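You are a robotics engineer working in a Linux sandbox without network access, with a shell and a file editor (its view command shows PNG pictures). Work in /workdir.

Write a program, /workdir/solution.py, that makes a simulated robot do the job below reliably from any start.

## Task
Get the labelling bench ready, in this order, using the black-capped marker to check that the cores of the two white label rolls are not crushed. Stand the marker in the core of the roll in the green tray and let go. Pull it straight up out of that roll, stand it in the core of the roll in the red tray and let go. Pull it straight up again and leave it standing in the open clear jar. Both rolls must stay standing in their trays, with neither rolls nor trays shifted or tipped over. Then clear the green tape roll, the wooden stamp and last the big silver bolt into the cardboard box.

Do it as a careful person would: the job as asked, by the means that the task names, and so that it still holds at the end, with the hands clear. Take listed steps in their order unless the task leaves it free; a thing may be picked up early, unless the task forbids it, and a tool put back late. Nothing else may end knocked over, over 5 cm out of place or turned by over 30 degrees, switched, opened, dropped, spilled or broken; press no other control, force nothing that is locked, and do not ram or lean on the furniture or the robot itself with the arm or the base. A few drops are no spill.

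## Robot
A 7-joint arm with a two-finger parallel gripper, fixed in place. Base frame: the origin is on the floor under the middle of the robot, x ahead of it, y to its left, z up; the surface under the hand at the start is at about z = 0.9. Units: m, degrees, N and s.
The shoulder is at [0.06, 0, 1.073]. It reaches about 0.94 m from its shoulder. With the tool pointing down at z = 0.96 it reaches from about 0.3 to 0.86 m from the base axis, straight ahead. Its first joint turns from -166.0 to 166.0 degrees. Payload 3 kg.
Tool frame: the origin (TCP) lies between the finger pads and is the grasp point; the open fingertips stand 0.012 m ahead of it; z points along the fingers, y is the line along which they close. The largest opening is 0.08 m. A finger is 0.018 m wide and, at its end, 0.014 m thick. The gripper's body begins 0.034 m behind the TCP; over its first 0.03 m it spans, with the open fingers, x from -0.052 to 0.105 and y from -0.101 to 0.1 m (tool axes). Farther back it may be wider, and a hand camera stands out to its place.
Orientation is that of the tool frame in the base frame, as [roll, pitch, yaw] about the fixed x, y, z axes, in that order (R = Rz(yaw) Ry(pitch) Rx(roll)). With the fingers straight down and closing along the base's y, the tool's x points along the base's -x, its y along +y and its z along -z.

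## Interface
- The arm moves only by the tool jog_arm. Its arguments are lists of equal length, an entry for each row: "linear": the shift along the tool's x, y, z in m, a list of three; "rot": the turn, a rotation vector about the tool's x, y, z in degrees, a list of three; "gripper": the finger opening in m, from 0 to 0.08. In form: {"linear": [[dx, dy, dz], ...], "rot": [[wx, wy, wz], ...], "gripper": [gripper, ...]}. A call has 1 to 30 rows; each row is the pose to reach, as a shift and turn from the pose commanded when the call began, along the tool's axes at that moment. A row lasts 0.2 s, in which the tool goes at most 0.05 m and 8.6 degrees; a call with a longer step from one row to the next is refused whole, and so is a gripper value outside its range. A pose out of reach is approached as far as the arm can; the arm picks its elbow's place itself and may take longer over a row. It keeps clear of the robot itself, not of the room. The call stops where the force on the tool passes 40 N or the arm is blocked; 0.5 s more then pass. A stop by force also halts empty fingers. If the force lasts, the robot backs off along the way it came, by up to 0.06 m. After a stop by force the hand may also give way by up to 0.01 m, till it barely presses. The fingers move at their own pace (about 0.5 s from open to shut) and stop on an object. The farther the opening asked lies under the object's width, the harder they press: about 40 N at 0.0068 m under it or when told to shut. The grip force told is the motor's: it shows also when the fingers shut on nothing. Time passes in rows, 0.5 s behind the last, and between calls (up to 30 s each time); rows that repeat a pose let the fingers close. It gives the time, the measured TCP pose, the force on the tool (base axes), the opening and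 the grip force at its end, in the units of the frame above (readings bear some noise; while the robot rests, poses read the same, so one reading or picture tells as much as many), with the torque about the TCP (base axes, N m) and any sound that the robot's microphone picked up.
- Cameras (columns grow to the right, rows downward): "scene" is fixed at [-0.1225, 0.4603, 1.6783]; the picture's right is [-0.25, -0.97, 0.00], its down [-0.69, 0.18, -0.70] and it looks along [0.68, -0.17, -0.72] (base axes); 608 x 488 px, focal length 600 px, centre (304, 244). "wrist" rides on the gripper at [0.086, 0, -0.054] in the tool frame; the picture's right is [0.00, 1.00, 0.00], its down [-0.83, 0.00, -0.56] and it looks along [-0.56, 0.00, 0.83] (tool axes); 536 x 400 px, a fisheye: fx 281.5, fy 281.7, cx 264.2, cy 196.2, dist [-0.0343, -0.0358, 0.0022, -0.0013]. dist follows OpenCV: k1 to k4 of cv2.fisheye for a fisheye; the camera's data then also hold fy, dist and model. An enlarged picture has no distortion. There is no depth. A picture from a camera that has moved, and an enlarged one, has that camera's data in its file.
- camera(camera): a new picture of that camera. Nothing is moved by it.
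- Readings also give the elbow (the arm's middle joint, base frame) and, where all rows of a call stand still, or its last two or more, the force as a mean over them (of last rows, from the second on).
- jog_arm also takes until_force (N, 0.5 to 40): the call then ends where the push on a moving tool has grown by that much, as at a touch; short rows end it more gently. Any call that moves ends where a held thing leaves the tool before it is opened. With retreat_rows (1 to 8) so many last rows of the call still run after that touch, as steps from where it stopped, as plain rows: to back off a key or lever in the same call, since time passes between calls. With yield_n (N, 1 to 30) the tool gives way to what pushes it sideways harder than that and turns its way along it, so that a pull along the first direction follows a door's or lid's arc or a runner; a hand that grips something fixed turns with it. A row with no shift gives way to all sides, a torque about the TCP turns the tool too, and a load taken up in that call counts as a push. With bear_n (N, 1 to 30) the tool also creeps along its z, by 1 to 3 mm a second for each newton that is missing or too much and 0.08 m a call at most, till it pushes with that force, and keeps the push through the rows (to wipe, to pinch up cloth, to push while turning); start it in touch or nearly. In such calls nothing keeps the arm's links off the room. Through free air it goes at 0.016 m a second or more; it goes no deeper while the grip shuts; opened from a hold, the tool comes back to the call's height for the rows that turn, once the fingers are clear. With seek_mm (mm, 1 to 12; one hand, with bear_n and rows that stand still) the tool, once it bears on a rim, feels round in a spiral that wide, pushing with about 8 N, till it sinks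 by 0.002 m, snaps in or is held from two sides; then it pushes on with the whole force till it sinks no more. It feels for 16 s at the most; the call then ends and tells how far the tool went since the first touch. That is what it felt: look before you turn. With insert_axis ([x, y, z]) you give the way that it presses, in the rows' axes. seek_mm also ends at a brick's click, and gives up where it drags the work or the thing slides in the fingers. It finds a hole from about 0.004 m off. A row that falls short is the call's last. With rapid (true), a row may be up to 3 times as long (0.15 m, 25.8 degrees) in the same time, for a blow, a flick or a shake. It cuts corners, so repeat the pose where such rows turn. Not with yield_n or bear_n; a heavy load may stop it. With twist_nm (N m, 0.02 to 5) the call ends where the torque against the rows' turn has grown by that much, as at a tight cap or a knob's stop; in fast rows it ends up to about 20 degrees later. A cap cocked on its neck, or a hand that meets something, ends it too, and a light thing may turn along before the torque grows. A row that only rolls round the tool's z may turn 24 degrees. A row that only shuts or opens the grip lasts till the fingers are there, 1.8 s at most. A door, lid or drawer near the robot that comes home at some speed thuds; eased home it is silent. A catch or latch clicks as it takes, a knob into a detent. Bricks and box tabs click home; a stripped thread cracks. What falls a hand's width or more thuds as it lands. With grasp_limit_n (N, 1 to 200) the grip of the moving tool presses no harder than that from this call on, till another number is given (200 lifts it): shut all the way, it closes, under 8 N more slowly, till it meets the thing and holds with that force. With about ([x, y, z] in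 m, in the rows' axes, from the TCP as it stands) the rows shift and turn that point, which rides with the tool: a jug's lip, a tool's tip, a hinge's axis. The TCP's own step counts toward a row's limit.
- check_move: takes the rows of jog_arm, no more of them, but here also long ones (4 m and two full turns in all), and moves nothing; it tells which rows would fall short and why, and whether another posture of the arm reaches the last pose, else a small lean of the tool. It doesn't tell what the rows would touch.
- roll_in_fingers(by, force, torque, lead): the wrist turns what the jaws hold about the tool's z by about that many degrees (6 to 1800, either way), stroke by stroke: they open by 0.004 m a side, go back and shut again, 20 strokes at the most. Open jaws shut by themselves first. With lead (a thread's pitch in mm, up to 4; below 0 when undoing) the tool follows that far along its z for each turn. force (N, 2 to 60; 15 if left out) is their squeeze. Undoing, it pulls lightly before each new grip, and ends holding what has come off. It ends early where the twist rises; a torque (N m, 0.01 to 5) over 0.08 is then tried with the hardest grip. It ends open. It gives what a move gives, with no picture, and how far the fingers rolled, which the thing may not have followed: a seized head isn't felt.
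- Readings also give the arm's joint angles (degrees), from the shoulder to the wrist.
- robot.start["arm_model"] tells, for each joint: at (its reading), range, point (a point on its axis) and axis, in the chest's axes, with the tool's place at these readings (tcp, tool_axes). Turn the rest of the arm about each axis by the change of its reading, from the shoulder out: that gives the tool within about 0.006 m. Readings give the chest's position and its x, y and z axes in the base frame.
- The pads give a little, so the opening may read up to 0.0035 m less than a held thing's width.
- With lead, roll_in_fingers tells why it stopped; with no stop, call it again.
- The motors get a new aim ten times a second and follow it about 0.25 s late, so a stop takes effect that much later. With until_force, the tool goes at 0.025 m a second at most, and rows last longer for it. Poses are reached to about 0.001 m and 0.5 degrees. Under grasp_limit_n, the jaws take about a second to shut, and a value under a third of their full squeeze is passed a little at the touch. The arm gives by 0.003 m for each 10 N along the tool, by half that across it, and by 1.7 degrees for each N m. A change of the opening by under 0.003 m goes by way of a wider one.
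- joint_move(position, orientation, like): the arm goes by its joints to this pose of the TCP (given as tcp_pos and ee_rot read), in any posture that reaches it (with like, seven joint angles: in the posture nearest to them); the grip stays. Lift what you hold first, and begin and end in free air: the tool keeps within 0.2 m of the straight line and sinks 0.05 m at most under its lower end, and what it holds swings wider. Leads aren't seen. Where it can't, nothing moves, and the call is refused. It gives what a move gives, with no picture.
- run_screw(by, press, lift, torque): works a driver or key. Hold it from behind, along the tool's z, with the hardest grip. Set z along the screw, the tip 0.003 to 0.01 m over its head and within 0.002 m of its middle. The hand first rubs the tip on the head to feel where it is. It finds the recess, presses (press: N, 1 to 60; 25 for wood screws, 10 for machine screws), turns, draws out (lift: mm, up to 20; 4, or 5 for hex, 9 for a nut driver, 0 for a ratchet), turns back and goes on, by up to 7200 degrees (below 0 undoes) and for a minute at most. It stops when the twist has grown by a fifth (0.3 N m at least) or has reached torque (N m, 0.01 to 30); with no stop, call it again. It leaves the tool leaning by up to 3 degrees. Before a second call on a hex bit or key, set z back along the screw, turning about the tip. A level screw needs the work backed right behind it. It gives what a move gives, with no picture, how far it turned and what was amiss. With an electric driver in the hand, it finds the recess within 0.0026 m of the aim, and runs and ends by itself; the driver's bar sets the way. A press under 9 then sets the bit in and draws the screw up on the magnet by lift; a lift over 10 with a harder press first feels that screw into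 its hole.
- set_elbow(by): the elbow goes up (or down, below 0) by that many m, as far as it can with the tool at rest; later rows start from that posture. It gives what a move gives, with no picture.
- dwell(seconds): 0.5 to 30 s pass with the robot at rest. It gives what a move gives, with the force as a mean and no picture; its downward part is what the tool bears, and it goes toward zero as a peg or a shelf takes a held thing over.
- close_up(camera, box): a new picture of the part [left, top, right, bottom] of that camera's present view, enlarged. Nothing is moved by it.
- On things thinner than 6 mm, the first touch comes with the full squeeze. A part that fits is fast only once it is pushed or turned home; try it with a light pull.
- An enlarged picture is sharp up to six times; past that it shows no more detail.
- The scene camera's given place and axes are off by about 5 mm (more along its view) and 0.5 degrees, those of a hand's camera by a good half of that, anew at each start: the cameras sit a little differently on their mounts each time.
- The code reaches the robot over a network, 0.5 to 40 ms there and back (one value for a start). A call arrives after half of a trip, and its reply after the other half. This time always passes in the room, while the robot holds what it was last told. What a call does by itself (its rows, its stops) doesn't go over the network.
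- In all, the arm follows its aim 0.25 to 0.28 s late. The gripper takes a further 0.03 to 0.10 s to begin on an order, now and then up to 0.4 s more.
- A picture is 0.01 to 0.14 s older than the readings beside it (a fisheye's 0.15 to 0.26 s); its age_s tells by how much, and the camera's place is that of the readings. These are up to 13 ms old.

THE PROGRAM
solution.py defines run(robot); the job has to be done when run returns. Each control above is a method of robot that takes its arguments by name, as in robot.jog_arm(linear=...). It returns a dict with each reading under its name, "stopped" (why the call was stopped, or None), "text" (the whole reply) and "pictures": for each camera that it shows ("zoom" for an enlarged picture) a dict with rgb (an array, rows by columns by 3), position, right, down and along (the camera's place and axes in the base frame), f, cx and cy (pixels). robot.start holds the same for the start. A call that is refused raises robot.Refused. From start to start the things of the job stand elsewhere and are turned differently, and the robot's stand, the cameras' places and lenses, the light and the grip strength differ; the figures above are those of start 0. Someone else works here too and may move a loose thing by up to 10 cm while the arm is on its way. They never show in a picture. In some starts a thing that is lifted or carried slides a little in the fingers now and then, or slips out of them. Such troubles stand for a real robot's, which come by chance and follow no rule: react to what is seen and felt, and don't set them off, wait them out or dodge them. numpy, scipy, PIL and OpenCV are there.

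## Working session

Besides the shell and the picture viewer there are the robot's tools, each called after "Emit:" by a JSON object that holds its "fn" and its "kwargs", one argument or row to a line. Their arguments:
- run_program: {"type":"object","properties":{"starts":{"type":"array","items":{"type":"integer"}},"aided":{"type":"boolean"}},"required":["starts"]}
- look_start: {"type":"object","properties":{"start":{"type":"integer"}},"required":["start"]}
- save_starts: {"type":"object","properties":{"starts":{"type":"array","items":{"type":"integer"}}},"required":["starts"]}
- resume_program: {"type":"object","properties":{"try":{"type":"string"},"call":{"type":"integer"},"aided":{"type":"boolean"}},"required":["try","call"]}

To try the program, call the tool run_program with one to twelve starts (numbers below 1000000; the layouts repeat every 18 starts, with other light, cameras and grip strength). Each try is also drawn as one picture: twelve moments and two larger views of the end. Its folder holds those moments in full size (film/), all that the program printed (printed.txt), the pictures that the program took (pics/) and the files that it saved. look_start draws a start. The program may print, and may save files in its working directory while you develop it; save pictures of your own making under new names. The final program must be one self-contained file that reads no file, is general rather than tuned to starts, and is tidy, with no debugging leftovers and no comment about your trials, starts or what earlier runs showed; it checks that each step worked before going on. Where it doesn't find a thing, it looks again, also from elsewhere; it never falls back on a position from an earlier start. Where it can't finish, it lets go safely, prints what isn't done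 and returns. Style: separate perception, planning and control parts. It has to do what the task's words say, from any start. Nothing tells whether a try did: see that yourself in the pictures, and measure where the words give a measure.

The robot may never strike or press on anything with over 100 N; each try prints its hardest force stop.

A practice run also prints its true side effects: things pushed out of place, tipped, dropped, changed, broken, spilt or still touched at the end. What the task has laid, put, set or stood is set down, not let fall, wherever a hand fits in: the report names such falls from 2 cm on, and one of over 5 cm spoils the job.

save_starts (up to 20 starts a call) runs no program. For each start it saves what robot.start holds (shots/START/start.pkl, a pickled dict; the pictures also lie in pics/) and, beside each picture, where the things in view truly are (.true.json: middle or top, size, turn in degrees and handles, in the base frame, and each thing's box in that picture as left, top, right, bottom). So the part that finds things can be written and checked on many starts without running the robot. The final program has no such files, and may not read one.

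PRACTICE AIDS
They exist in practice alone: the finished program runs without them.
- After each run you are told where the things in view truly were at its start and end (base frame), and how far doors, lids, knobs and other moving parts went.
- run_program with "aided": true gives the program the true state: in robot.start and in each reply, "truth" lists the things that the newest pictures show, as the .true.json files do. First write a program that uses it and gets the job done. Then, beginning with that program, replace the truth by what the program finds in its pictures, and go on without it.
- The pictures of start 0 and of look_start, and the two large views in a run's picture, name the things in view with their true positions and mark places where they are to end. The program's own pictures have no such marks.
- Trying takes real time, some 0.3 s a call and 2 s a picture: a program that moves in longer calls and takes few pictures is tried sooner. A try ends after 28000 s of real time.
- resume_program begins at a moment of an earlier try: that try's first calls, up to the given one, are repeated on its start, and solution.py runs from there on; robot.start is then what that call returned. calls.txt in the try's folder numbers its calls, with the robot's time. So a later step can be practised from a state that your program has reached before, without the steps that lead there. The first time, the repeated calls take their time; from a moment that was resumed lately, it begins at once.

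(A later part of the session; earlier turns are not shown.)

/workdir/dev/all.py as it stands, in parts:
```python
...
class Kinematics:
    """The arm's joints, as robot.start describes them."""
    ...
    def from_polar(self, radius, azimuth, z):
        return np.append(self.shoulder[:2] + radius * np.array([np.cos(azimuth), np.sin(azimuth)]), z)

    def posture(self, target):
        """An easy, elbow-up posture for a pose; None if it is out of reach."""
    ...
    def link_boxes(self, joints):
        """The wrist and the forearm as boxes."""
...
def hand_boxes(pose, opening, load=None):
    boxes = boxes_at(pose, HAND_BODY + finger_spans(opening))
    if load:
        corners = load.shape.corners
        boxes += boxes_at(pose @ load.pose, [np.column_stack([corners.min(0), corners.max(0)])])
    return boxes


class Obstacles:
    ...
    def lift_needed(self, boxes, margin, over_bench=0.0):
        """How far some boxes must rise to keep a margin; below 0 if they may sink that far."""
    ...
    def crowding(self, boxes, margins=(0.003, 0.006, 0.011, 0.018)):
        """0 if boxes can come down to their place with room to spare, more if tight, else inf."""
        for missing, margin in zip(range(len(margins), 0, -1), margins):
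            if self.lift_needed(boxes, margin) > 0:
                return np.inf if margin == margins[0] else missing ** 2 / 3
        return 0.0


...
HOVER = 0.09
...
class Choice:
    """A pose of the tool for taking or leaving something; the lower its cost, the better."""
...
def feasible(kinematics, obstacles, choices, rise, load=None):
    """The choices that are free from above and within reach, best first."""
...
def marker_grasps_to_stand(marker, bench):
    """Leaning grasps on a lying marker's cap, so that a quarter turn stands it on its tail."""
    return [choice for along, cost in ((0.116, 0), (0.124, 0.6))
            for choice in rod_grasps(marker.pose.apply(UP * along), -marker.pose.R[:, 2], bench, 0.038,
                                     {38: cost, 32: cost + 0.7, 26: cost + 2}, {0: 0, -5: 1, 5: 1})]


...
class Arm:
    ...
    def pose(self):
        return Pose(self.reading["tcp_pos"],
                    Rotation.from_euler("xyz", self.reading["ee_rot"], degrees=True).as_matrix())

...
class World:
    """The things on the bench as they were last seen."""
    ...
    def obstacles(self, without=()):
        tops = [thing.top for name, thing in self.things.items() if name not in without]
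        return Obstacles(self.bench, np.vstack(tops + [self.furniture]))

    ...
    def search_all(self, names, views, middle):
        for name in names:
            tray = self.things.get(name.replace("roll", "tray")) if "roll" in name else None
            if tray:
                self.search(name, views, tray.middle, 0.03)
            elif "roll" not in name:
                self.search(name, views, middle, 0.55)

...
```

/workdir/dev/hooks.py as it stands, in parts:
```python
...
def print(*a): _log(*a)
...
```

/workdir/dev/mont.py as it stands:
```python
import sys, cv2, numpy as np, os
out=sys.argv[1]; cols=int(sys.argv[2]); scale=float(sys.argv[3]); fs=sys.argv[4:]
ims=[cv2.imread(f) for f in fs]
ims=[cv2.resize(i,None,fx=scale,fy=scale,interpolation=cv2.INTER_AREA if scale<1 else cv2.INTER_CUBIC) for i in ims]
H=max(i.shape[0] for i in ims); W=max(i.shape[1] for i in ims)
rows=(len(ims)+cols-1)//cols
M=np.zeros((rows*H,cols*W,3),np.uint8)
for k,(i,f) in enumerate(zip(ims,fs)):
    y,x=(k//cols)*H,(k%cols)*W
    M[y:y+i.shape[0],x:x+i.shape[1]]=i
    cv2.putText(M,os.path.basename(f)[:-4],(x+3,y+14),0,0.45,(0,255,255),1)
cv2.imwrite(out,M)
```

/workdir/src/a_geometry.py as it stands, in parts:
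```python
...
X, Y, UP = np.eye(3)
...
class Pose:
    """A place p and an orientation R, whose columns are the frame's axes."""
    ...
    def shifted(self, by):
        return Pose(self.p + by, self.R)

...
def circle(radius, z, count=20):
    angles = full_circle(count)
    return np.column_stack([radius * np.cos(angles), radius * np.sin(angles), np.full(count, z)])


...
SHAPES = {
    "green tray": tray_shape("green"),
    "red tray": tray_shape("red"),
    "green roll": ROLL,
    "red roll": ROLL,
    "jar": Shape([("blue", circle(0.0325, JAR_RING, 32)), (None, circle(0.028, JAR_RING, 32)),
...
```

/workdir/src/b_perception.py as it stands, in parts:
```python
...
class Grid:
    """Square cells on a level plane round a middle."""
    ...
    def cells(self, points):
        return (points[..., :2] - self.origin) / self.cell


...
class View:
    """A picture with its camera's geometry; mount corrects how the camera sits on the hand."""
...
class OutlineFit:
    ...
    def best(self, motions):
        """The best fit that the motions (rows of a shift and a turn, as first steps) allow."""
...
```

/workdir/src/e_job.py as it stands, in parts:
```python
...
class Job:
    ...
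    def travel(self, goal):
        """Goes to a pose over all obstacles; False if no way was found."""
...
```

```bash
cd /workdir && cat src/e_job.py dev/hooks.py dev/load.py dev/t1.py build.sh
```

```text
# ==================================================================================================
# The job: what is known of the bench
# ==================================================================================================

class World:
    """The things on the bench as they were last seen."""

    def __init__(self):
        self.mount, self.bench = Pose(), NOMINAL_BENCH
        self.things = {}
        self.furniture = self.bare = np.zeros((0, 3))

    def __getitem__(self, name):
        if name not in self.things:
            raise Setback(f"the {name} was not found")
        return self.things[name]

    def others(self, name):
        """The things that can hide the named one."""
        own_pair = {name, name.replace("roll", "tray"), name.replace("tray", "roll")}
        return [thing for other, thing in self.things.items() if other not in own_pair]

    def obstacles(self, without=()):
        tops = [thing.top for name, thing in self.things.items() if name not in without]
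        return Obstacles(self.bench, np.vstack(tops + [self.furniture]))

    def search(self, name, views, near, reach):
        """Looks for a thing in some views, and notes it if it is found."""
        thing = find_on_bench(views, SHAPES[name], self.bench, near, reach, self.others(name))
        if thing:
            self.things[name] = thing
        return thing

    def search_all(self, names, views, middle):
        for name in names:
            tray = self.things.get(name.replace("roll", "tray")) if "roll" in name else None
            if tray:
                self.search(name, views, tray.middle, 0.03)
            elif "roll" not in name:
                self.search(name, views, middle, 0.55)

    def track(self, names, view):
        """Follows up those of the things that a view does not show where they were."""
        for name in names:
            thing = self.things[name]
            if np.linalg.norm(thing.middle - view.camera.p) < 0.45:
                fit = OutlineFit([view], [view.unhidden(self.others(name))], thing.shape, thing.pose)
                match = fit.match(thing.pose)
                if match is not None and match < thing.shape.least_match:
                    self.search(name, [view], thing.middle, 0.13)


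# ==================================================================================================
# The job: its steps
# ==================================================================================================

SURVEY_HEIGHT = 1.26
# Radius, degrees from the middle of the work, the camera's side from outward, lean.
SURVEY = [(0.46, 30, 180, 0), (0.48, 0, 180, 0), (0.52, -27, 180, 0), (0.66, -14, 270, 12),
          (0.64, 20, 110, 12)]
WIDER_SURVEY = [(0.45, 55, 180, 0), (0.42, 15, 180, 25), (0.42, -15, 180, 25), (0.5, -55, 180, 0)]
HOLDERS = {"green roll": (TRAY_FLOOR, ROLL_TOP, 0.2), "red roll": (TRAY_FLOOR, ROLL_TOP, 0.2),
           "jar": (JAR_FLOOR, JAR_TOP, 0.56)}       # floor, rim and the most that the marker can lean
GRASPS = {"tape": tape_grasps, "stamp": stamp_grasps, "bolt": bolt_grasps}
WIDTHS = {"marker": (0.011, 0.024), "tape": (0.008, 0.020), "stamp": (0.024, 0.038),
          "bolt": (0.005, 0.014)}
MOST_TILT = {"tape": np.radians(21), "stamp": 0, "bolt": np.radians(30)}
TRIES = 6


class Job:
    def __init__(self, robot):
        self.arm, self.kinematics, self.world = Arm(robot), Kinematics(robot.start), World()
        self.azimuth = self.work_azimuth(View(robot.start["pictures"]["scene"]))
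        self.held_name = self.held = None       # the thing in the fingers, posed in the tool frame
        self.marker_in = None
        self.boxed = []

    def steps(self):
        return ([(f"stand the marker in the {name}", functools.partial(self.stand_marker, name))
                 for name in HOLDERS]
                + [(f"put the {name} in the box", functools.partial(self.put_in_box, name))
                   for name in GRASPS])

    # ---- getting about and looking

    def travel(self, goal):
        """Goes to a pose over all obstacles; False if no way was found."""
        path = plan_route(self.kinematics, self.world.obstacles(), self.arm.pose, self.arm.joints,
                          goal, self.arm.width, self.held)
        if path is None:
            return False
        if path[0].p[2] > self.arm.pose.p[2] + 0.002:
            self.arm.move(path[0])
        self.arm.follow(path[1:])
        if path[-1].p[2] > goal.p[2] + 0.002:
            self.arm.move(goal)
        return True

    def travel_to_any(self, poses, what):
        for pose in itertools.islice(poses, 12):
            if self.travel(pose):
                return pose
        raise Setback(f"there is no free way to {what}")

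    def look(self):
        """A view from here; the things in it that have been moved are followed up."""
        view = self.arm.look(self.world.mount)
        if self.held:
            view.clear = view.unhidden([Thing(self.held.shape, view.tool @ self.held.pose)])
        standing = ["marker"] if self.marker_in else []
        self.world.track([name for name in self.world.things if name not in self.boxed + standing], view)
        return view

    def look_at(self, point, distance=0.2, yaw=None, **options):
        yaw = tool_angles(self.arm.pose.R)[0] if yaw is None else yaw
        self.travel_to_any(viewpoints(self.kinematics, self.world.obstacles(), point, distance, yaw,
                                      self.arm.width, self.held, **options), "a viewpoint")
        return self.look()

    def outward_yaw(self, point):
        """The yaw with which the camera looks away from the robot at a point."""
        return self.kinematics.polar(point)[1] + np.pi

    def work_azimuth(self, scene):
        """The direction from the robot in which the scene camera shows the trays and the box."""
        middle = self.kinematics.from_polar(0.3, self.kinematics.polar(self.arm.pose.p)[1], 0)
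        seen = [find_on_bench([scene], SHAPES[name], NOMINAL_BENCH, middle, 0.75)
                for name in ("red tray", "box")]
        azimuths = [self.kinematics.polar(thing.middle)[1] for thing in seen if thing]
        return np.mean(azimuths or [self.kinematics.polar(self.arm.pose.p)[1]])

    def views_from_above(self, stations):
        if self.arm.pose.p[2] < SURVEY_HEIGHT and not self.world.things:
            self.arm.move(self.arm.pose.at_height(SURVEY_HEIGHT))
        views = []
        for radius, offset, side, lean in stations:
            azimuth = self.azimuth + np.radians(offset)
            if self.travel(Pose(self.kinematics.from_polar(radius, azimuth, SURVEY_HEIGHT),
                                tool_down(azimuth + np.radians(side), np.radians(lean)))):
                views.append(self.arm.look(self.world.mount))
        return views

    def recalibrate(self, views, middle):
        self.world.mount, self.world.bench = calibrate(views, middle)
        for view in views:
            view.camera = view.given @ self.world.mount

    def survey(self):
        """Finds all the things and the furniture, and how the camera sits on the hand."""
        world, middle = self.world, self.kinematics.from_polar(0.62, self.azimuth, 0)
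        views = self.views_from_above(SURVEY)
        self.recalibrate(views, middle)
        world.search_all(SHAPES, views, middle)
        missing = [name for name in SHAPES if name not in world.things]
        if missing:
            views += self.views_from_above(WIDER_SURVEY)
            world.search_all(missing, views, middle)
        world.furniture, world.bare = survey_bench(views, world.bench, middle, world.things.values())
        roll = world["green roll"].middle
        close = [self.look_at(roll, 0.24, self.outward_yaw(roll) + np.radians(side), leans=leans)
                 for side, leans in ((-80, (24, 12)), (0, (-12, 0)), (110, (24, 12)))]
        self.recalibrate(views + close, middle)
        for name, thing in list(world.things.items()):
            world.search(name, views + close, thing.middle, 0.02)
        world.furniture, world.bare = survey_bench(views + close, world.bench, middle,
                                                   world.things.values())

    def find_again(self, name):
        """Looks for a thing round where it was, and then over the whole bench."""
        last = self.world.things.pop(name, None)
        if last:
            views = [self.look_at(last.middle, 0.33, self.outward_yaw(last.middle) + side)
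                     for side in (-0.9, 0.9)]
            if self.world.search(name, views, last.middle, 0.25):
                return
        views, middle = [], self.kinematics.from_polar(0.62, self.azimuth, 0)
        for stations in (SURVEY, WIDER_SURVEY):
            views += self.views_from_above(stations)
            self.world.search_all([name], views, middle)
            if name in self.world.things:
                return
        raise Setback(f"the {name} was not found")

    def measure(self, name, view):
        """Measures a thing anew in a close view; tells how far it is from where it was."""
        before = self.world[name]
        for reach in (0.02, 0.13):
            thing = self.world.search(name, [view], before.middle, reach)
            if thing:
                return np.linalg.norm(thing.middle - before.middle)
        self.find_again(name)
        return np.inf

    # ---- taking hold and letting go

    def close_on(self, name):
        self.arm.grip()
        low, high = WIDTHS[name]
        if not low < self.arm.width < high:
            raise Setback(f"the fingers closed to {self.arm.width:.3f} m, not on the {name}")
        thing = self.world.things.pop(name)
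        self.held_name, self.held = name, Thing(thing.shape, self.arm.pose.inverse() @ thing.pose)

    def check_hold(self):
        if self.arm.width < WIDTHS[self.held_name][0]:
            raise Setback(f"the {self.held_name} has slipped out of the fingers")

    def let_go(self, opening):
        self.world.things[self.held_name] = Thing(self.held.shape, self.arm.pose @ self.held.pose)
        self.held_name = self.held = None
        self.arm.set_fingers(opening)

    def pick(self, name, plan):
        """Takes a thing off the bench by the first of plan()'s grasps; False if there is none."""
        if name not in self.world.things:
            self.find_again(name)
        self.arm.set_fingers(OPEN)
        middle = self.world[name].middle
        self.measure(name, self.look_at(middle, 0.2, self.outward_yaw(middle)))
        for _ in range(4):
            grasp = next((grasp for grasp in itertools.islice(plan(), 8)
                          if self.travel(grasp.pose.shifted(UP * HOVER))), None)
            if grasp is None:
                return False
            before = self.world[name]
            self.measure(name, self.look())
            if not same_place(before, self.world[name]):
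                continue
            pose = grasp.pose.shifted((self.world[name].middle - before.middle) * [1, 1, 0])
            if self.world.obstacles([name]).lift_needed(hand_boxes(pose, grasp.opening), 0.001) > 0.001:
                continue
            self.arm.set_fingers(grasp.opening)
            self.come_down(pose)
            self.close_on(name)
            self.arm.rise(0.04)
            self.check_hold()
            return True
        raise Setback(f"the {name} does not stay in place")

    def come_down(self, pose):
        self.arm.move(pose.shifted(UP * 0.03), 0.02)
        self.arm.settle(pose.shifted(UP * 0.03))
        if self.arm.feel(pose):
            if self.arm.pose.p[2] > pose.p[2] + 0.003:
                raise Setback("the fingers met something on their way down")
            self.arm.rise(0.001)

    # ---- the marker

    def grasps(self, name, choices, rise=HOVER):
        return feasible(self.kinematics, self.world.obstacles([name]), choices, rise)

    def take_lying_marker(self):
        def planner(grasps):
            return lambda: self.grasps("marker", grasps(self.world["marker"], self.world.bench))

        for _ in range(2):
            if self.pick("marker", planner(marker_grasps_to_stand)):
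                return
            if not self.pick("marker", planner(marker_grasps_to_shift)):
                break
            self.lay_marker_in_the_open()
        raise Setback("there is no free way to take hold of the marker")

    def lay_marker_in_the_open(self):
        obstacles, bench = self.world.obstacles(), self.world.bench
        for pose, marker in marker_layings(self.held, self.arm.pose, self.world.bare, bench):
            best = next(feasible(self.kinematics, obstacles, marker_grasps_to_stand(marker, bench)[:1], HOVER), None)
            if (best and best.cost == 0 and obstacles.crowding(hand_boxes(pose, 0.04, self.held)) == 0
                    and self.travel(pose.shifted(UP * 0.03))):
                self.check_hold()
                self.arm.feel(pose.shifted(-UP * 0.001), 0.002)
                self.let_go(0.04)
                self.arm.rise(HOVER)
                return
        raise Setback("there is no free place to lay the marker")

    def foot(self, holder):
        return np.append(self.world[holder].pose.p[:2], self.world.bench + HOLDERS[holder][0])

    def see_marker_in(self, holder):
        """Whether the marker stands in a holder; notes where it is if so."""
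        _, rim, most_lean = HOLDERS[holder]
        for side in (0, 1.2):
            foot = self.foot(holder)
            view = self.look_at(foot + UP * 0.09, 0.2, self.outward_yaw(foot) + side, leans=(0, -12))
            marker = find_standing_marker(view, self.foot(holder), rim, most_lean)
            if marker:
                self.world.things["marker"], self.marker_in = marker, holder
                return True
        return False

    def pull_marker_out(self):
        holder = self.marker_in
        _, rim, most_lean = HOLDERS[holder]
        choices = marker_grasps_from_above(self.world["marker"], self.world[holder])
        for choice in choices:
            choice.cost += angle_between(choice.pose.R, self.arm.pose.R) / 2
        hover = self.travel_to_any((choice.pose.shifted(UP * 0.045) for choice in
                                    self.grasps("marker", choices, 0.12)), "the marker's cap")
        marker = find_standing_marker(self.look(), self.foot(holder), rim, most_lean)
        if marker is None:
            raise Setback(f"the marker is no longer in the {holder}")
        self.world.things["marker"] = marker
        grasp = min(marker_grasps_from_above(marker, self.world[holder]),
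                    key=lambda choice: angle_between(choice.pose.R, hover.R))
        self.come_down(grasp.pose)
        self.close_on("marker")
        self.centre_held_marker()
        if self.arm.feel(self.arm.pose.shifted(UP * (rim + 0.015)), 0.005, 6):
            raise Setback(f"the marker did not come out of the {holder}")
        self.marker_in = None
        self.check_hold()

    def centre_held_marker(self):
        """The pads have brought the marker into the plane midway between them."""
        axis = self.held.pose.R[:, 2]
        R = turn(swing(axis, unit(axis * [1, 0, 1]))) @ self.held.pose.R
        self.held = Thing(self.held.shape, Pose(self.held.pose.p * [1, 0, 1], R))

    def measure_held_marker(self):
        """Measures how the marker sits in the fingers; tells how far its tail has moved."""
        view = self.arm.look(self.world.mount)
        self.check_hold()
        pose = find_held_marker(view, self.held.pose)
        if pose is None:
            raise Setback("the marker cannot be made out in the fingers")
        before, self.held = self.held, Thing(self.held.shape, pose)
        return np.linalg.norm(pose.p - before.pose.p)

    def bring_marker_over(self, holder):
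        """Brings the marker upright over a holder, after a look at the holder from beside it."""
        rise = HOLDERS[holder][1] - HOLDERS[holder][0] + 0.05
        for _ in range(3):
            obstacles = self.world.obstacles()
            stands = feasible(self.kinematics, obstacles,
                              marker_stands(self.held, self.foot(holder), self.arm.pose), rise)
            self.travel_to_any((stand.pose.shifted(UP * rise - 0.03 * side * stand.pose.R[:, 1]
                                                   - 0.04 * stand.pose.R[:, 2] * [1, 1, 0])
                                for stand in stands for side in (1, -1)), f"the {holder}")
            self.measure_held_marker()
            before = self.world[holder]
            self.measure(holder, self.look())
            if same_place(before, self.world[holder]):
                return
        raise Setback(f"the {holder} does not stay in place")

    def stand_marker(self, holder):
        if self.held is None and self.marker_in:
            self.pull_marker_out()
        elif self.held is None:
            self.take_lying_marker()
            self.centre_held_marker()
        self.measure_held_marker()
        self.bring_marker_over(holder)
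        floor, rim, _ = HOLDERS[holder]

        def tail_at(height):
            return min(marker_stands(self.held, self.foot(holder) + UP * (height - floor), self.arm.pose),
                       key=lambda stand: stand.cost).pose

        for _ in range(4):
            self.arm.settle(tail_at(rim + 0.01))
            if self.measure_held_marker() < 0.001:
                break
        self.arm.settle(tail_at(rim + 0.01))
        if self.arm.feel(tail_at(rim - 0.008), 0.0015, 2) or self.arm.feel(tail_at(floor + 0.008)):
            raise Setback(f"the marker met something on its way into the {holder}")
        self.arm.feel(tail_at(floor - 0.004), 0.001, 2)
        self.check_hold()
        self.let_go(0.05)
        self.marker_in = holder
        self.arm.rise(0.05)
        self.arm.set_fingers(OPEN)
        if not self.see_marker_in(holder):
            raise Setback(f"the marker is not seen standing in the {holder}")

    # ---- the box

    def placements(self, name, held, lean):
        world = self.world
        opening = WIDTHS[name][1] + 0.005
        obstacles = world.obstacles([name])
        for choice, fall in box_placements(held, lean, MOST_TILT[name], opening, world["box"],
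                                           [world[other] for other in self.boxed], obstacles,
                                           name == "tape"):
            if fall < 0.046 and reachable(self.kinematics, obstacles, choice.pose, 0.12 - fall):
                yield choice, fall

    def grasps_for_box(self, name):
        """Grasps on a thing, ranked also by how well they let the hand leave it in the box."""
        thing, ranked, known = self.world[name], [], {}
        for grasp in self.grasps(name, GRASPS[name](thing, self.world.bench), 0.11):
            held = Thing(thing.shape, grasp.pose.inverse() @ thing.pose)
            kind = tuple(np.round(np.append(held.middle * 100, held.pose.R[:, 0] * (name == "stamp")) * 4))
            if kind not in known:
                if len(known) == 10 and ranked:
                    break
                best = next(self.placements(name, held, lean_of(grasp.pose.R)), None)
                known[kind] = best[0].cost if best else None
            if known[kind] is not None:
                ranked.append((grasp.cost + known[kind], grasp))
        return [grasp for _, grasp in sorted(ranked, key=lambda entry: entry[0])]

    def put_in_box(self, name):
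        if self.held is None:
            if not self.pick(name, lambda: self.grasps_for_box(name)):
                raise Setback(f"there is no free way to take hold of the {name}")
            self.carry_lean = lean_of(self.arm.pose.R)
        for _ in range(3):
            for choice, fall in itertools.islice(self.placements(name, self.held, self.carry_lean), 12):
                if self.travel(choice.pose.shifted(UP * (0.11 - fall))):
                    break
            else:
                raise Setback(f"there is no free way into the box for the {name}")
            self.check_hold()
            before = self.world["box"]
            self.measure("box", self.look())
            if same_place(before, self.world["box"]):
                break
        else:
            raise Setback("the box does not stay in place")
        print("place", name, fall, choice.cost)
        pose = choice.pose.shifted((self.world["box"].middle - before.middle) * [1, 1, 0])
        self.arm.settle(pose.shifted(UP * (0.095 - fall)))
        touched = self.arm.feel(pose.shifted(UP * 0.008)) or self.arm.feel(pose.shifted(-UP * 0.002 * (fall < 0.002)), 0.001, 2)
        self.check_hold()
        self.let_go(choice.opening)
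        self.boxed.append(name)
        dropped = self.world[name]
        self.world.things[name] = Thing(dropped.shape, dropped.pose.shifted(-UP * fall))
        self.arm.rise(0.07)
        self.look()


def lean_of(R):
    return np.arcsin(R[2, 0])


def same_place(before, after):
    ends = [thing.pose.apply(thing.shape.corners) for thing in (before, after)]
    turned = cKDTree(ends[0]).query(ends[1])[0].max() > 0.012
    return np.linalg.norm(before.middle - after.middle) < 0.006 and not turned


def run(robot):
    job = Job(robot)
    job.survey()
    for words, step in job.steps():
        step()
        print("done:", words)


# ---- DEV HOOKS
import time as _time, pickle as _pickle, traceback as _tb
_TN={'green tray':'pass tray','red tray':'reject tray','green roll':'pass tray','red roll':'reject tray','jar':'sample jar','box':'cardboard box','marker':'marker pen','tape':'insulating tape','stamp':'rubber stamp','bolt':'bolt'}
_LOG=[]; _TR={}; _N=[0]; _t0=_time.time(); _CK=[0]
def _log(*a): _LOG.append(f'[{_N[0]} {_CK[0]:.0f}s] '+' '.join(str(x) for x in a))
class _Robot:
    def __init__(s,r): s._r=r; s.start=r.start; s.Refused=r.Refused; s._note(r.start)
    def _note(s,o):
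        for x in o.get('truth',[]) or []:
            if x['name'] in _TN.values():
                old=_TR.get(x['name'])
                if old and np.linalg.norm(np.subtract(old['centre'],x['centre']))>0.0015 and x['name']!=_TN.get(_JOB[0].held_name if _JOB else None): _log('TRUTH moved',x['name'],old['centre'],x['centre'],x.get('yaw'),x.get('tilt'))
                _TR[x['name']]=x
    def __getattr__(s,k):
        f=getattr(s._r,k)
        def g(**kw):
            o=f(**kw); _N[0]+=1; s._note(o); _CK[0]=o.get('clock',_CK[0])
            if o.get('stopped'): _log('STOP',k,o['stopped'],o.get('tcp_pos'),o.get('contact_force'))
            for l in o['text'].split('\n'):
                if 'sound' in l or 'heard' in l: _log('SOUND',l)
            return o
        return g
_JOB=[]; _VIEWS=[]
def _err(name,th):
    t=_TR.get(_TN[name])
    if th is None: return f'{name}:NONE'
    if t is None: return f'{name}:{th.middle.round(3)} m{th.match:.2f}'
    e=(th.middle-t['centre'])*1e3
    return f'{name}:{e[0]:.1f},{e[1]:.1f},{e[2]:.1f} m{th.match:.2f}'
def _wrap(cls,name,after=None,before=None):
    f=getattr(cls,name)
    def g(s,*a,**k):
        if before: before(s,*a,**k)
        r=f(s,*a,**k)
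        if after: after(s,r,*a,**k)
        return r
    setattr(cls,name,g)
def _pose(s): return f'p{s.arm.pose.p.round(4)} yaw{np.degrees(tool_angles(s.arm.pose.R)[0]):.0f} lean{np.degrees(np.arcsin(s.arm.pose.R[2,0])):.0f} q{np.degrees(s.arm.joints).round().astype(int)} w{s.arm.width}'
_wrap(Job,'__init__',lambda s,r,*a:_JOB.append(s))
_wrap(Job,'survey',lambda s,r:_log('survey',(s.world.mount.p*1e3).round(1),np.degrees(rotvec(s.world.mount.R)).round(2),round(s.world.bench,4),' | '.join(_err(n,s.world.things.get(n)) for n in SHAPES)))
_wrap(Job,'measure',lambda s,r,n,*a:_log('measure',_err(n,s.world.things.get(n))))
_wrap(Job,'find_again',before=lambda s,n,*a:_log('FIND AGAIN',n))
_wrap(Job,'close_on',lambda s,r,n:_log('holding',n,_pose(s)))
_wrap(Job,'let_go',before=lambda s,*a:_log('let go',s.held_name,_pose(s),s.arm.reading['contact_force'],'low z',round((s.arm.pose@s.held.pose).apply(s.held.shape.corners)[:,2].min(),4)))
_wrap(Job,'measure_held_marker',lambda s,r,*a:_log(f'held moved {r*1e3:.1f}',(s.held.pose.p*1e3).round(1),s.held.pose.R[:,2].round(3),_err('marker',Thing(s.held.shape,s.arm.pose@s.held.pose,_SH[0])),_TR.get('marker pen',{}).get('tilt')))
_wrap(Job,'see_marker_in',lambda s,r,h:_log('see in',h,r,_err('marker',s.world.things.get('marker')),'lean',np.degrees(np.arccos(s.world.things['marker'].pose.R[2,2])).round(1) if r else None,_TR.get('marker pen',{}).get('tilt')))
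_wrap(Arm,'look',lambda s,v,*a:_VIEWS.append(dict(n=_N[0],rgb=v.rgb,given=(v.given.p,v.given.R),tool=(v.tool.p,v.tool.R),opening=v.opening,focal=v.focal,centre=v.centre,dist=v.fisheye,truth=dict(_TR),held=(_JOB[0].held_name,_JOB[0].held.pose.p,_JOB[0].held.pose.R) if _JOB[0].held else None)))
_SH=[0]; _fm=fit_marker
def fit_marker(*a,**k):
    r=_fm(*a,**k); _SH[0]=r[1]; return r
_si=Setback.__init__
def _sinit(s,*a): _si(s,*a); _log('SETBACK',*a)
Setback.__init__=_sinit
_run=run; _print=print
def print(*a): _log(*a)
def run(robot):
    try: _run(_Robot(robot))
    except Exception: _log('CRASH',_tb.format_exc()[-1500:]); _print('CRASH')
    open('log.txt','w').write('\n'.join(_LOG)+f'\nreal {_time.time()-_t0:.0f}s cpu {_time.process_time():.0f}s\n')
    w=_JOB[0].world if _JOB else None
    if w: _pickle.dump(dict(views=_VIEWS,mount=(w.mount.p,w.mount.R),bench=w.bench,furniture=w.furniture,bare=w.bare,azimuth=_JOB[0].azimuth,start={k:v for k,v in robot.start.items()}),open('views.pkl','wb'))
import os
os.environ['OMP_NUM_THREADS']='1'; os.environ['OPENBLAS_NUM_THREADS']='1'
import glob,sys,pickle,time,json
exec(compile(''.join(open(f).read() for f in sorted(glob.glob('/workdir/src/*.py'))),'/workdir/dev/all.py','exec'))
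open('/workdir/dev/all.py','w').write(''.join(open(f).read() for f in sorted(glob.glob('/workdir/src/*.py'))))
cv2.setNumThreads(1)
TN={'green tray':'pass tray','red tray':'reject tray','green roll':'pass tray','red roll':'reject tray','jar':'sample jar','box':'cardboard box','marker':'marker pen','tape':'insulating tape','stamp':'rubber stamp','bolt':'bolt'}
def err(name,th,t):
    if th is None: return f'{name}: NONE'
    ax=th.pose.R[:,2] if name in('marker','bolt') else th.pose.R[:,0]
    if name=='bolt': ax=-ax
    per=th.shape.period
    dy=(np.degrees(heading(ax))-t['yaw']+per/2)%per-per/2 if per else 0
    e=(th.middle-t['centre'])*1e3
    return f'{name}: {e[0]:.1f},{e[1]:.1f},{dy:.0f}d m{th.match:.2f}'
from load import *
for run in sys.argv[1:]:
    d=pickle.load(open(run+'/data.pkl','rb')); T=d['T']; g=np.array(T['pass tray']['centre'])
    mk=lambda k,m=Pose():View(d[k]['pic'],m,Pose(*d[k]['pose']))
    t=time.time(); m,b=calibrate([mk(k) for k in ['s0','s1','s2','s3']],g); print(time.time()-t,m.p*1e3,np.degrees(rotvec(m.R)),b)
    t=time.time(); m,b=calibrate([mk(k) for k in ['s0','s1','s2','s3','c0','c1','c2']],g); print(time.time()-t,m.p*1e3,np.degrees(rotvec(m.R)),b)
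    V=[mk(k,m) for k in ['s0','s1','s2','s3']]
    W={}
    for n,s in SHAPES.items():
        t=time.time()
        if 'roll' in n: th=find_on_bench(V,s,b,W[n.replace('roll','tray')].middle,0.03)
        else: th=find_on_bench(V,s,b,g,0.5,W.values())
        print(err(n,th,T[TN[n]]),round(time.time()-t,1),end=' | ')
        if n in d or TN[n] in d and 'tray' not in TN[n]:
            th2=find_on_bench([mk(TN[n],m)],s,b,np.array(T[TN[n]]['centre']),0.12,W.values()); print(err(n,th2,T[TN[n]]),end='')
        print()
        if th: W[n]=th
    t=time.time(); tops,bare=survey_bench(V,b,g,W.values()); print(time.time()-t)
    im=np.zeros((400,400,3),np.uint8); G=Grid(g,0.7,0.0035,0)
    for p in bare: cv2.circle(im,tuple(G.cells(p).astype(int)),1,(60,120,160),-1)
    for p in np.vstack([tops]+[w.top for w in W.values()]): cv2.circle(im,tuple(G.cells(p).astype(int)),1,(255,int((p[2]-0.9)*850),0),-1)
    c=V[0].colours
    cv2.imwrite(f'pics/{run[-1]}.png',np.hstack([im[::-1],(V[0].rgb[...,::-1]*(0.5+0.5*V[0].clear[...,None])).astype(np.uint8),(np.dstack([c['grey'],c['cream'],c['brown']])*255).astype(np.uint8)]))
#!/bin/bash
cd /workdir
if [ "$1" = final ]; then cat src/*.py > solution.py; else cat src/*.py dev/hooks.py > solution.py; fi
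python3 -c "import ast;ast.parse(open('solution.py').read())"
```

View /workdir/start0/pics/000_scene.png

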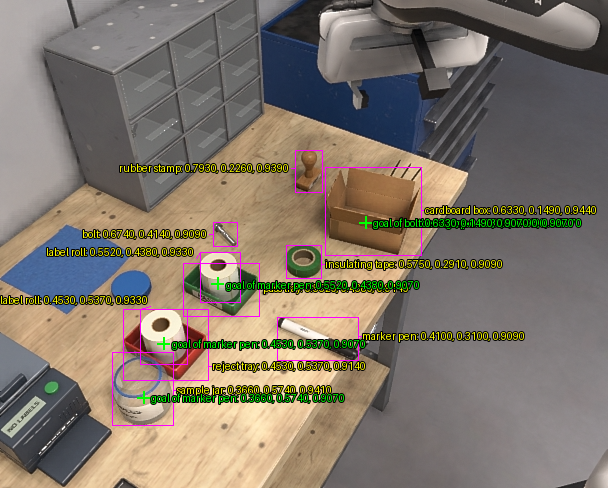

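```bash
cd /workdir && cat > dev/rv.py <<'E'
from load import *
def load_run(run):
    d=pickle.load(open(run+'/views.pkl','rb')); m=Pose(*d['mount']); V=[]
    for v in d['views']:
        p,R=v['given']
        pic=dict(rgb=v['rgb'],position=p,right=R[:,0],down=R[:,1],along=R[:,2],f=v['focal'][0],fy=v['focal'][1],cx=v['centre'][0],cy=v['centre'][1],dist=v['dist'])
        w=View(pic,m,Pose(*v['tool']),v['opening']); w.n=v['n']; w.truth=v['truth']; w.held=v['held']; V.append(w)
    return d,V
def world_of(d,V,n=8):
    w=World(); w.mount=Pose(*d['mount']); w.bench=d['bench']; w.furniture=d['furniture']; w.bare=d['bare']
    k=Kinematics(d['start']); w.search_all(SHAPES,V[:n],k.from_polar(0.62,d['azimuth'],0)); return w,k
def map_image(w,mid):
    im=np.zeros((500,500,3),np.uint8); G=Grid(mid,0.7,0.0028,0)
    for p in w.bare: cv2.circle(im,tuple(G.cells(p).astype(int)),1,(60,120,160),-1)
    for p in np.vstack([w.furniture]+[t.top for t in w.things.values()]): cv2.circle(im,tuple(G.cells(p).astype(int)),1,(255,int((p[2]-0.9)*850),0),-1)
    return im[::-1]
E
cat > dev/t3.py <<'E'
from rv import *
d,V=load_run(sys.argv[1]); w,k=world_of(d,V)
print(d['start']['arm_model']['range'])
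cv2.imwrite('pics/map.png',map_image(w,k.from_polar(0.62,d['azimuth'],0)))
ob=w.obstacles(['marker'])
for c in marker_grasps_to_stand(w['marker'],w.bench):
    j=k.posture(c.pose)
    print(c.cost,c.pose.p.round(3),ob.crowding(hand_boxes(c.pose,c.opening)),None if j is None else (np.degrees(j).round(),ob.lift_needed(k.link_boxes(j),0.01,0.03)))
E
cd dev && python3 t3.py ../runs/006_start0 2>&1 | tail -30; cd ..; ls pics | head -50; ls dev/pics 2>/dev/null
```

```text
[[-164.0, 164.0], [-99.0, 99.0], [-164.0, 164.0], [6.0, 174.0], [-164.0, 164.0], [-33.0, 179.0], [-209.0, 119.0]]
0 [0.376 0.271 0.918] 0.0 None
1 [0.375 0.272 0.921] 0.0 None
1 [0.377 0.271 0.921] 0.0 None
0.7 [0.376 0.271 0.918] 0.0 None
1.7 [0.375 0.272 0.921] 0.0 None
1.7 [0.377 0.271 0.921] 0.0 None
2 [0.376 0.271 0.918] 0.0 None
3 [0.375 0.272 0.921] 0.0 None
3 [0.377 0.271 0.921] 0.0 None
0.6 [0.37  0.265 0.918] 0.0 None
1.6 [0.37  0.266 0.921] 0.0 None
1.6 [0.371 0.265 0.921] 0.0 None
1.2999999999999998 [0.37  0.265 0.918] 0.0 None
2.3 [0.37  0.266 0.921] 0.0 None
2.3 [0.371 0.265 0.921] 0.0 None
2.6 [0.37  0.265 0.918] 0.0 None
3.6 [0.37  0.266 0.921] 0.0 None
3.6 [0.371 0.265 0.921] 0.0 None
0.png
3.png
a.png
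b.png
m0.png
m1.png
m2.png
```

```bash
cd /workdir && cat > dev/t3.py <<'E'
from rv import *
d,V=load_run(sys.argv[1]); w,k=world_of(d,V)
cv2.imwrite('/workdir/pics/map.png',np.hstack([map_image(w,k.from_polar(0.62,d['azimuth'],0))]))
E
cd dev && python3 t3.py ../runs/006_start0 2>&1 | tail -30; cd ..; python3 dev/mont.py pics/m0.png 4 0.7 runs/006_start0/pics/0{04,08,11,15,19,23,27,31,37,41,46}_wrist.png
```

```text
(no output)
```

View /workdir/pics/map.png

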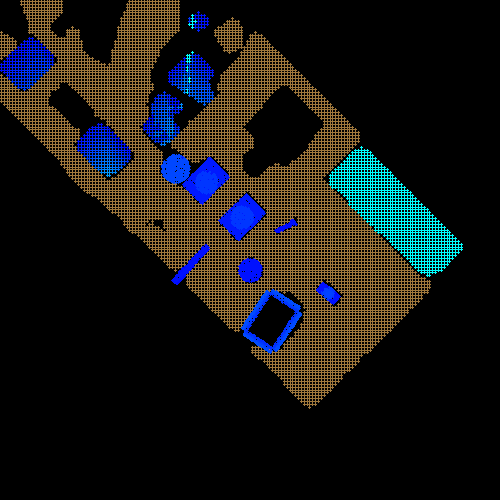

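View /workdir/pics/m0.png

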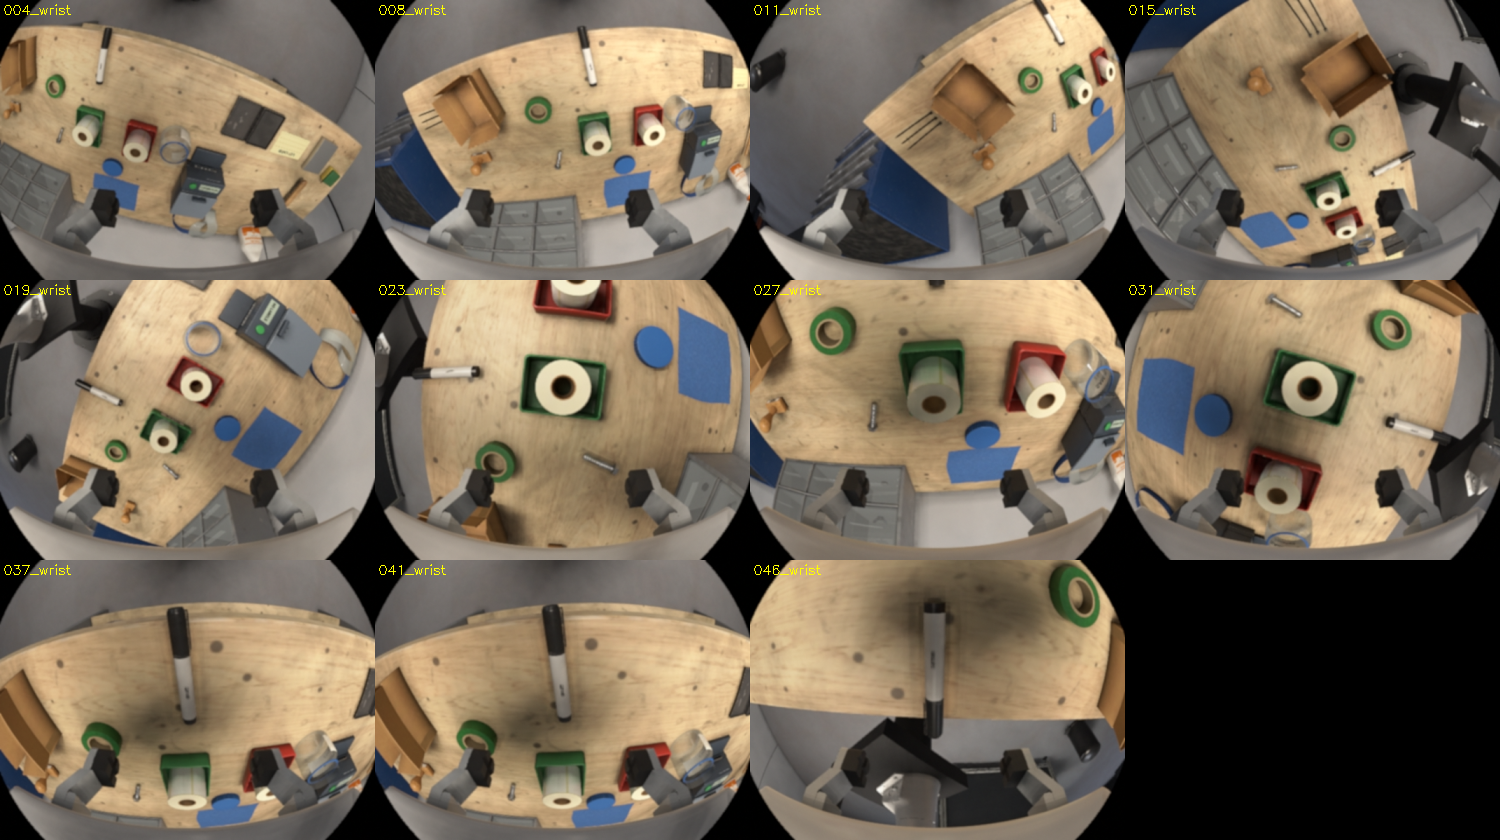

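```bash
cd /workdir && python3 - <<'E'
import re
p='src/e_job.py'; s=open(p).read()
s=s.replace("""            best = next(feasible(self.kinematics, obstacles, marker_grasps_to_stand(marker, bench)[:1], HOVER), None)
            if (best and best.cost == 0 and obstacles.crowding(hand_boxes(pose, 0.04, self.held)) == 0
                    and self.travel(pose.shifted(UP * 0.03))):""","""            regrasp = marker_grasps_to_stand(marker, bench)[0]
            laying = Choice(pose.shifted(UP * 0.005), 0.04, 0)
            if (all(any(choice.cost == 0 for choice in feasible(self.kinematics, obstacles, [choice], HOVER))
                    for choice in (regrasp, laying)) and self.travel(pose.shifted(UP * 0.03))):""")
open(p,'w').write(s)
E
./build.sh
```

```text
(no output)
```

Emit:
{"fn": "run_program", "kwargs": {
  "starts": [0],
  "aided": true
}}

```text
start 0: the program ran to its end; ended at 294 s after 172 calls; force stops 1, the hardest at 40 N; side effects: marker is still touched; picture: runs/007_start0/film.png
truly, at the start (base frame, m): marker pen middle [0.41, 0.31, 0.909], turned -132.0 degrees; pass tray middle [0.552, 0.438, 0.914], turned -135.0 degrees; table stand middle [-0.605, -1.644, 0.37], turned -135.0 degrees; reject tray middle [0.453, 0.537, 0.914], turned -135.0 degrees; sample jar middle [0.366, 0.574, 0.941], turned -135.0 degrees; insulating tape middle [0.575, 0.291, 0.909], turned -128.0 degrees; cardboard box middle [0.633, 0.149, 0.944], turned 57.0 degrees; rubber stamp middle [0.793, 0.226, 0.939], turned -44.0 degrees; bolt middle [0.674, 0.414, 0.909], turned -155.0 degrees; label roll middle [0.552, 0.438, 0.933], turned -135.0 degrees; label roll middle [0.453, 0.537, 0.933], turned -135.0 degrees
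truly, at the end (base frame, m): marker pen middle [0.37, 0.579, 0.972], turned 83.0 degrees; pass tray middle [0.552, 0.438, 0.914], turned -135.0 degrees; reject tray middle [0.453, 0.537, 0.914], turned -135.0 degrees; sample jar middle [0.367, 0.574, 0.941], turned -135.0 degrees; insulating tape middle [0.575, 0.291, 0.909], turned -128.0 degrees; cardboard box middle [0.633, 0.149, 0.944], turned 57.0 degrees; rubber stamp middle [0.793, 0.226, 0.939], turned -44.0 degrees; bolt middle [0.674, 0.414, 0.909], turned -155.0 degrees; label roll middle [0.552, 0.438, 0.933], turned -135.0 degrees; label roll middle [0.454, 0.539, 0.933], turned -135.0 degrees; print button middle [0.37, 0.684, 0.976], slid to -0.0 (shut 0.0, open 0.002); label printer middle [0.371, 0.728, 0.937], turned -45.0 degrees; printer lid middle [0.404, 0.762, 0.98], turned to -0.0 degrees (shut 0.0, open 105.0); jar lid middle [0.587, 0.586, 0.907], turned 49.0 degrees; ink pad middle [0.17, 0.622, 0.908], turned -135.0 degrees; shop rag middle [0.669, 0.692, 0.9]
truly, parts that move: print button slides from 0 (shut) to 2 (open) mm: -0 at the start, -0 to -0 on the way, -0 at the end; top middle fixings cabinet drawer slides from 0 (shut) to 125 (open) mm: 0 at the start, 0 to 0 on the way, 0 at the end; top left fixings cabinet drawer slides from 0 (shut) to 125 (open) mm: 0 at the start, 0 to 0 on the way, 0 at the end; printer lid turns from 0 (shut) to 105 (open) degrees: -0 at the start, -0 to -0 on the way, -0 at the end; right workbench drawer slides from 0 (shut) to 415 (open) mm: 0 at the start, 0 to 0 on the way, 0 at the end; middle left fixings cabinet drawer slides from 0 (shut) to 125 (open) mm: 0 at the start, 0 to 0 on the way, 0 at the end
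CRASH
```

```bash
cd /workdir && cat runs/007_start0/log.txt | cut -c1-260
```

```text
[24 72s] survey [ 0.1 -0.7 -4.4] [ 0.1   0.12 -0.02] 0.9008 green tray:-0.4,0.7,0.8 m0.82 | red tray:-3.4,4.1,0.8 m0.82 | green roll:-0.7,-0.3,17.8 m0.65 | red roll:-0.8,-0.4,17.8 m0.79 | jar:0.0,0.3,1.3 m0.54 | box:1.5,-0.2,0.8 m0.89 | marker:-1.9,-3.8,0.8 m0
[28 94s] measure marker:0.7,-2.0,0.8 m0.83
[32 98s] measure marker:0.5,-2.2,0.8 m0.84
[36 110s] measure marker:-2.9,-4.3,0.8 m0.66
[45 121s] holding marker p[0.4053 0.3023 0.9138] yaw48 lean-0 q[  56    0  -15  145   -1   35 -186] w0.016
[48 129s] let go marker p[0.3784 0.3857 0.9128] yaw3 lean-0 q[  58    6   -8  137    2   37 -133] w0.0156 [0.3, -0.7, 1.6] low z 0.8999
[49 130s] STOP jog_arm stopped in row 1: the force on the tool passed its limit at 40 N (the readings are from after the stop); the commanded pose is now the measured one [0.3781, 0.3849, 0.9125] [0.3, -1.0, -0.5]
[54 140s] measure marker:-0.5,-1.0,0.8 m0.82
[58 150s] measure marker:0.1,-1.3,0.8 m0.84
[66 160s] holding marker p[0.3389 0.3838 0.9172] yaw2 lean38 q[ 54   0   5 147 -75  32 -58] w0.0192
[69 163s] held moved 0.9 [86.9 -0.8 77.3] [-0.747  0.018 -0.665] marker:0.3,-1.8,5.3 m0.99 0
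[72 171s] held moved 1.4 [85.5 -0.8 77.8] [-0.755  0.028 -0.655] marker:1.1,-3.5,0.8 m0.92 86
[74 172s] measure green roll:-1.5,0.1,17.8 m0.89
[80 178s] held moved 0.3 [85.5 -1.1 77.9] [-0.765  0.031 -0.643] marker:0.5,-2.5,0.8 m0.92 87
[87 189s] STOP jog_arm stopped in row 11: the force on the tool changed by as much as was asked; the commanded pose now lies on the row's line, as far along as the tool got [0.556, 0.4383, 1.0204] [-0.2, -0.2, 0.4]
[87 189s] let go marker p[0.556  0.4383 1.0204] yaw-27 lean-50 q[  39   44  -15   67   48  106 -130] w0.0192 [-0.2, -0.2, 0.4] low z 0.9048
[89 190s] TRUTH moved marker pen [0.551, 0.439, 0.972] [0.552, 0.438, 0.971] 158.0 90
[94 201s] see in green roll True marker:1.0,1.5,1.5 m0.64 lean 5.6 90
[94 201s] done: stand the marker in the green roll
[105 217s] holding marker p[0.5487 0.4358 1.0253] yaw-135 lean0 q[ 76  26 -40  97  18  64 -15] w0.0171
[108 222s] held moved 15.6 [  2.1  -0.2 113.4] [ 0.021  0.001 -1.   ] marker:-5.5,-5.0,7.9 m0.93 90
[111 225s] held moved 1.6 [2.400e+00 1.000e-01 1.118e+02] [ 0.028 -0.001 -1.   ] marker:-5.6,-5.3,9.9 m0.99 90
[113 226s] measure red roll:-0.8,-0.1,17.8 m0.93
[119 231s] held moved 1.2 [  2.   -0.2 112.9] [ 0.023  0.001 -1.   ] marker:-5.3,-5.2,8.8 m0.89 90
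[125 235s] held moved 0.6 [  2.4  -0.7 112.8] [ 0.023  0.001 -1.   ] marker:-5.2,-6.1,8.6 m0.89 90
[129 243s] STOP jog_arm stopped in row 3: the force on the tool changed by as much as was asked; the commanded pose now lies on the row's line, as far along as the tool got [0.456, 0.5407, 1.0255] [0.3, -0.2, 1.0]
[129 243s] let go marker p[0.456  0.5407 1.0255] yaw-135 lean2 q[ 84  29 -36  91  18  68  -2] w0.0171 [0.3, -0.2, 1.0] low z 0.9127
[130 243s] TRUTH moved marker pen [0.458, 0.543, 0.972] [0.455, 0.541, 0.972] -158.0 89
[131 244s] TRUTH moved marker pen [0.455, 0.541, 0.972] [0.456, 0.542, 0.971] 168.0 90
[135 249s] see in red roll True marker:0.6,-0.0,1.3 m0.68 lean 4.4 90
[135 249s] done: stand the marker in the red roll
[146 264s] holding marker p[0.4532 0.5385 1.0255] yaw-120 lean0 q[ 82  27 -34  93  16  65 -16] w0.0171
[149 269s] held moved 14.0 [  0.    0.2 130.3] [ 0.004 -0.001 -1.   ] marker:-2.8,-3.9,5.1 m0.87 90
[153 273s] held moved 2.6 [9.000e-01 1.000e-01 1.279e+02] [ 0.015  0.002 -1.   ] marker:-3.6,-5.6,7.9 m0.98 90
[155 275s] measure jar:0.6,-0.6,1.3 m0.73
[161 280s] held moved 1.4 [  1.4   0.2 126.7] [ 0.02   0.001 -1.   ] marker:-3.8,-6.0,9.2 m0.98 90
[167 284s] held moved 0.4 [  1.3   0.3 126.3] [ 0.022  0.001 -1.   ] marker:-4.2,-6.1,9.2 m0.98 90
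[172 294s] STOP jog_arm stopped in row 17: the force on the tool changed by as much as was asked; the commanded pose now lies on the row's line, as far along as the tool got [0.3685, 0.5769, 1.0399] [-0.8, -0.3, 2.0]
[172 294s] SETBACK the marker met something on its way into the jar
[172 294s] CRASH Traceback (most recent call last):
  File "solution.py", line 1649, in run
    try: _run(_Robot(robot))
         ~~~~^^^^^^^^^^^^^^^
  File "solution.py", line 1589, in run
    step()
    ~~~~^^
  File "solution.py", line 1507, in stand_marker
    raise Setback(f"the marker met something on its way into the {holder}")
<run_path>.Setback: the marker met something on its way into the jar

real 254s cpu 59s
```

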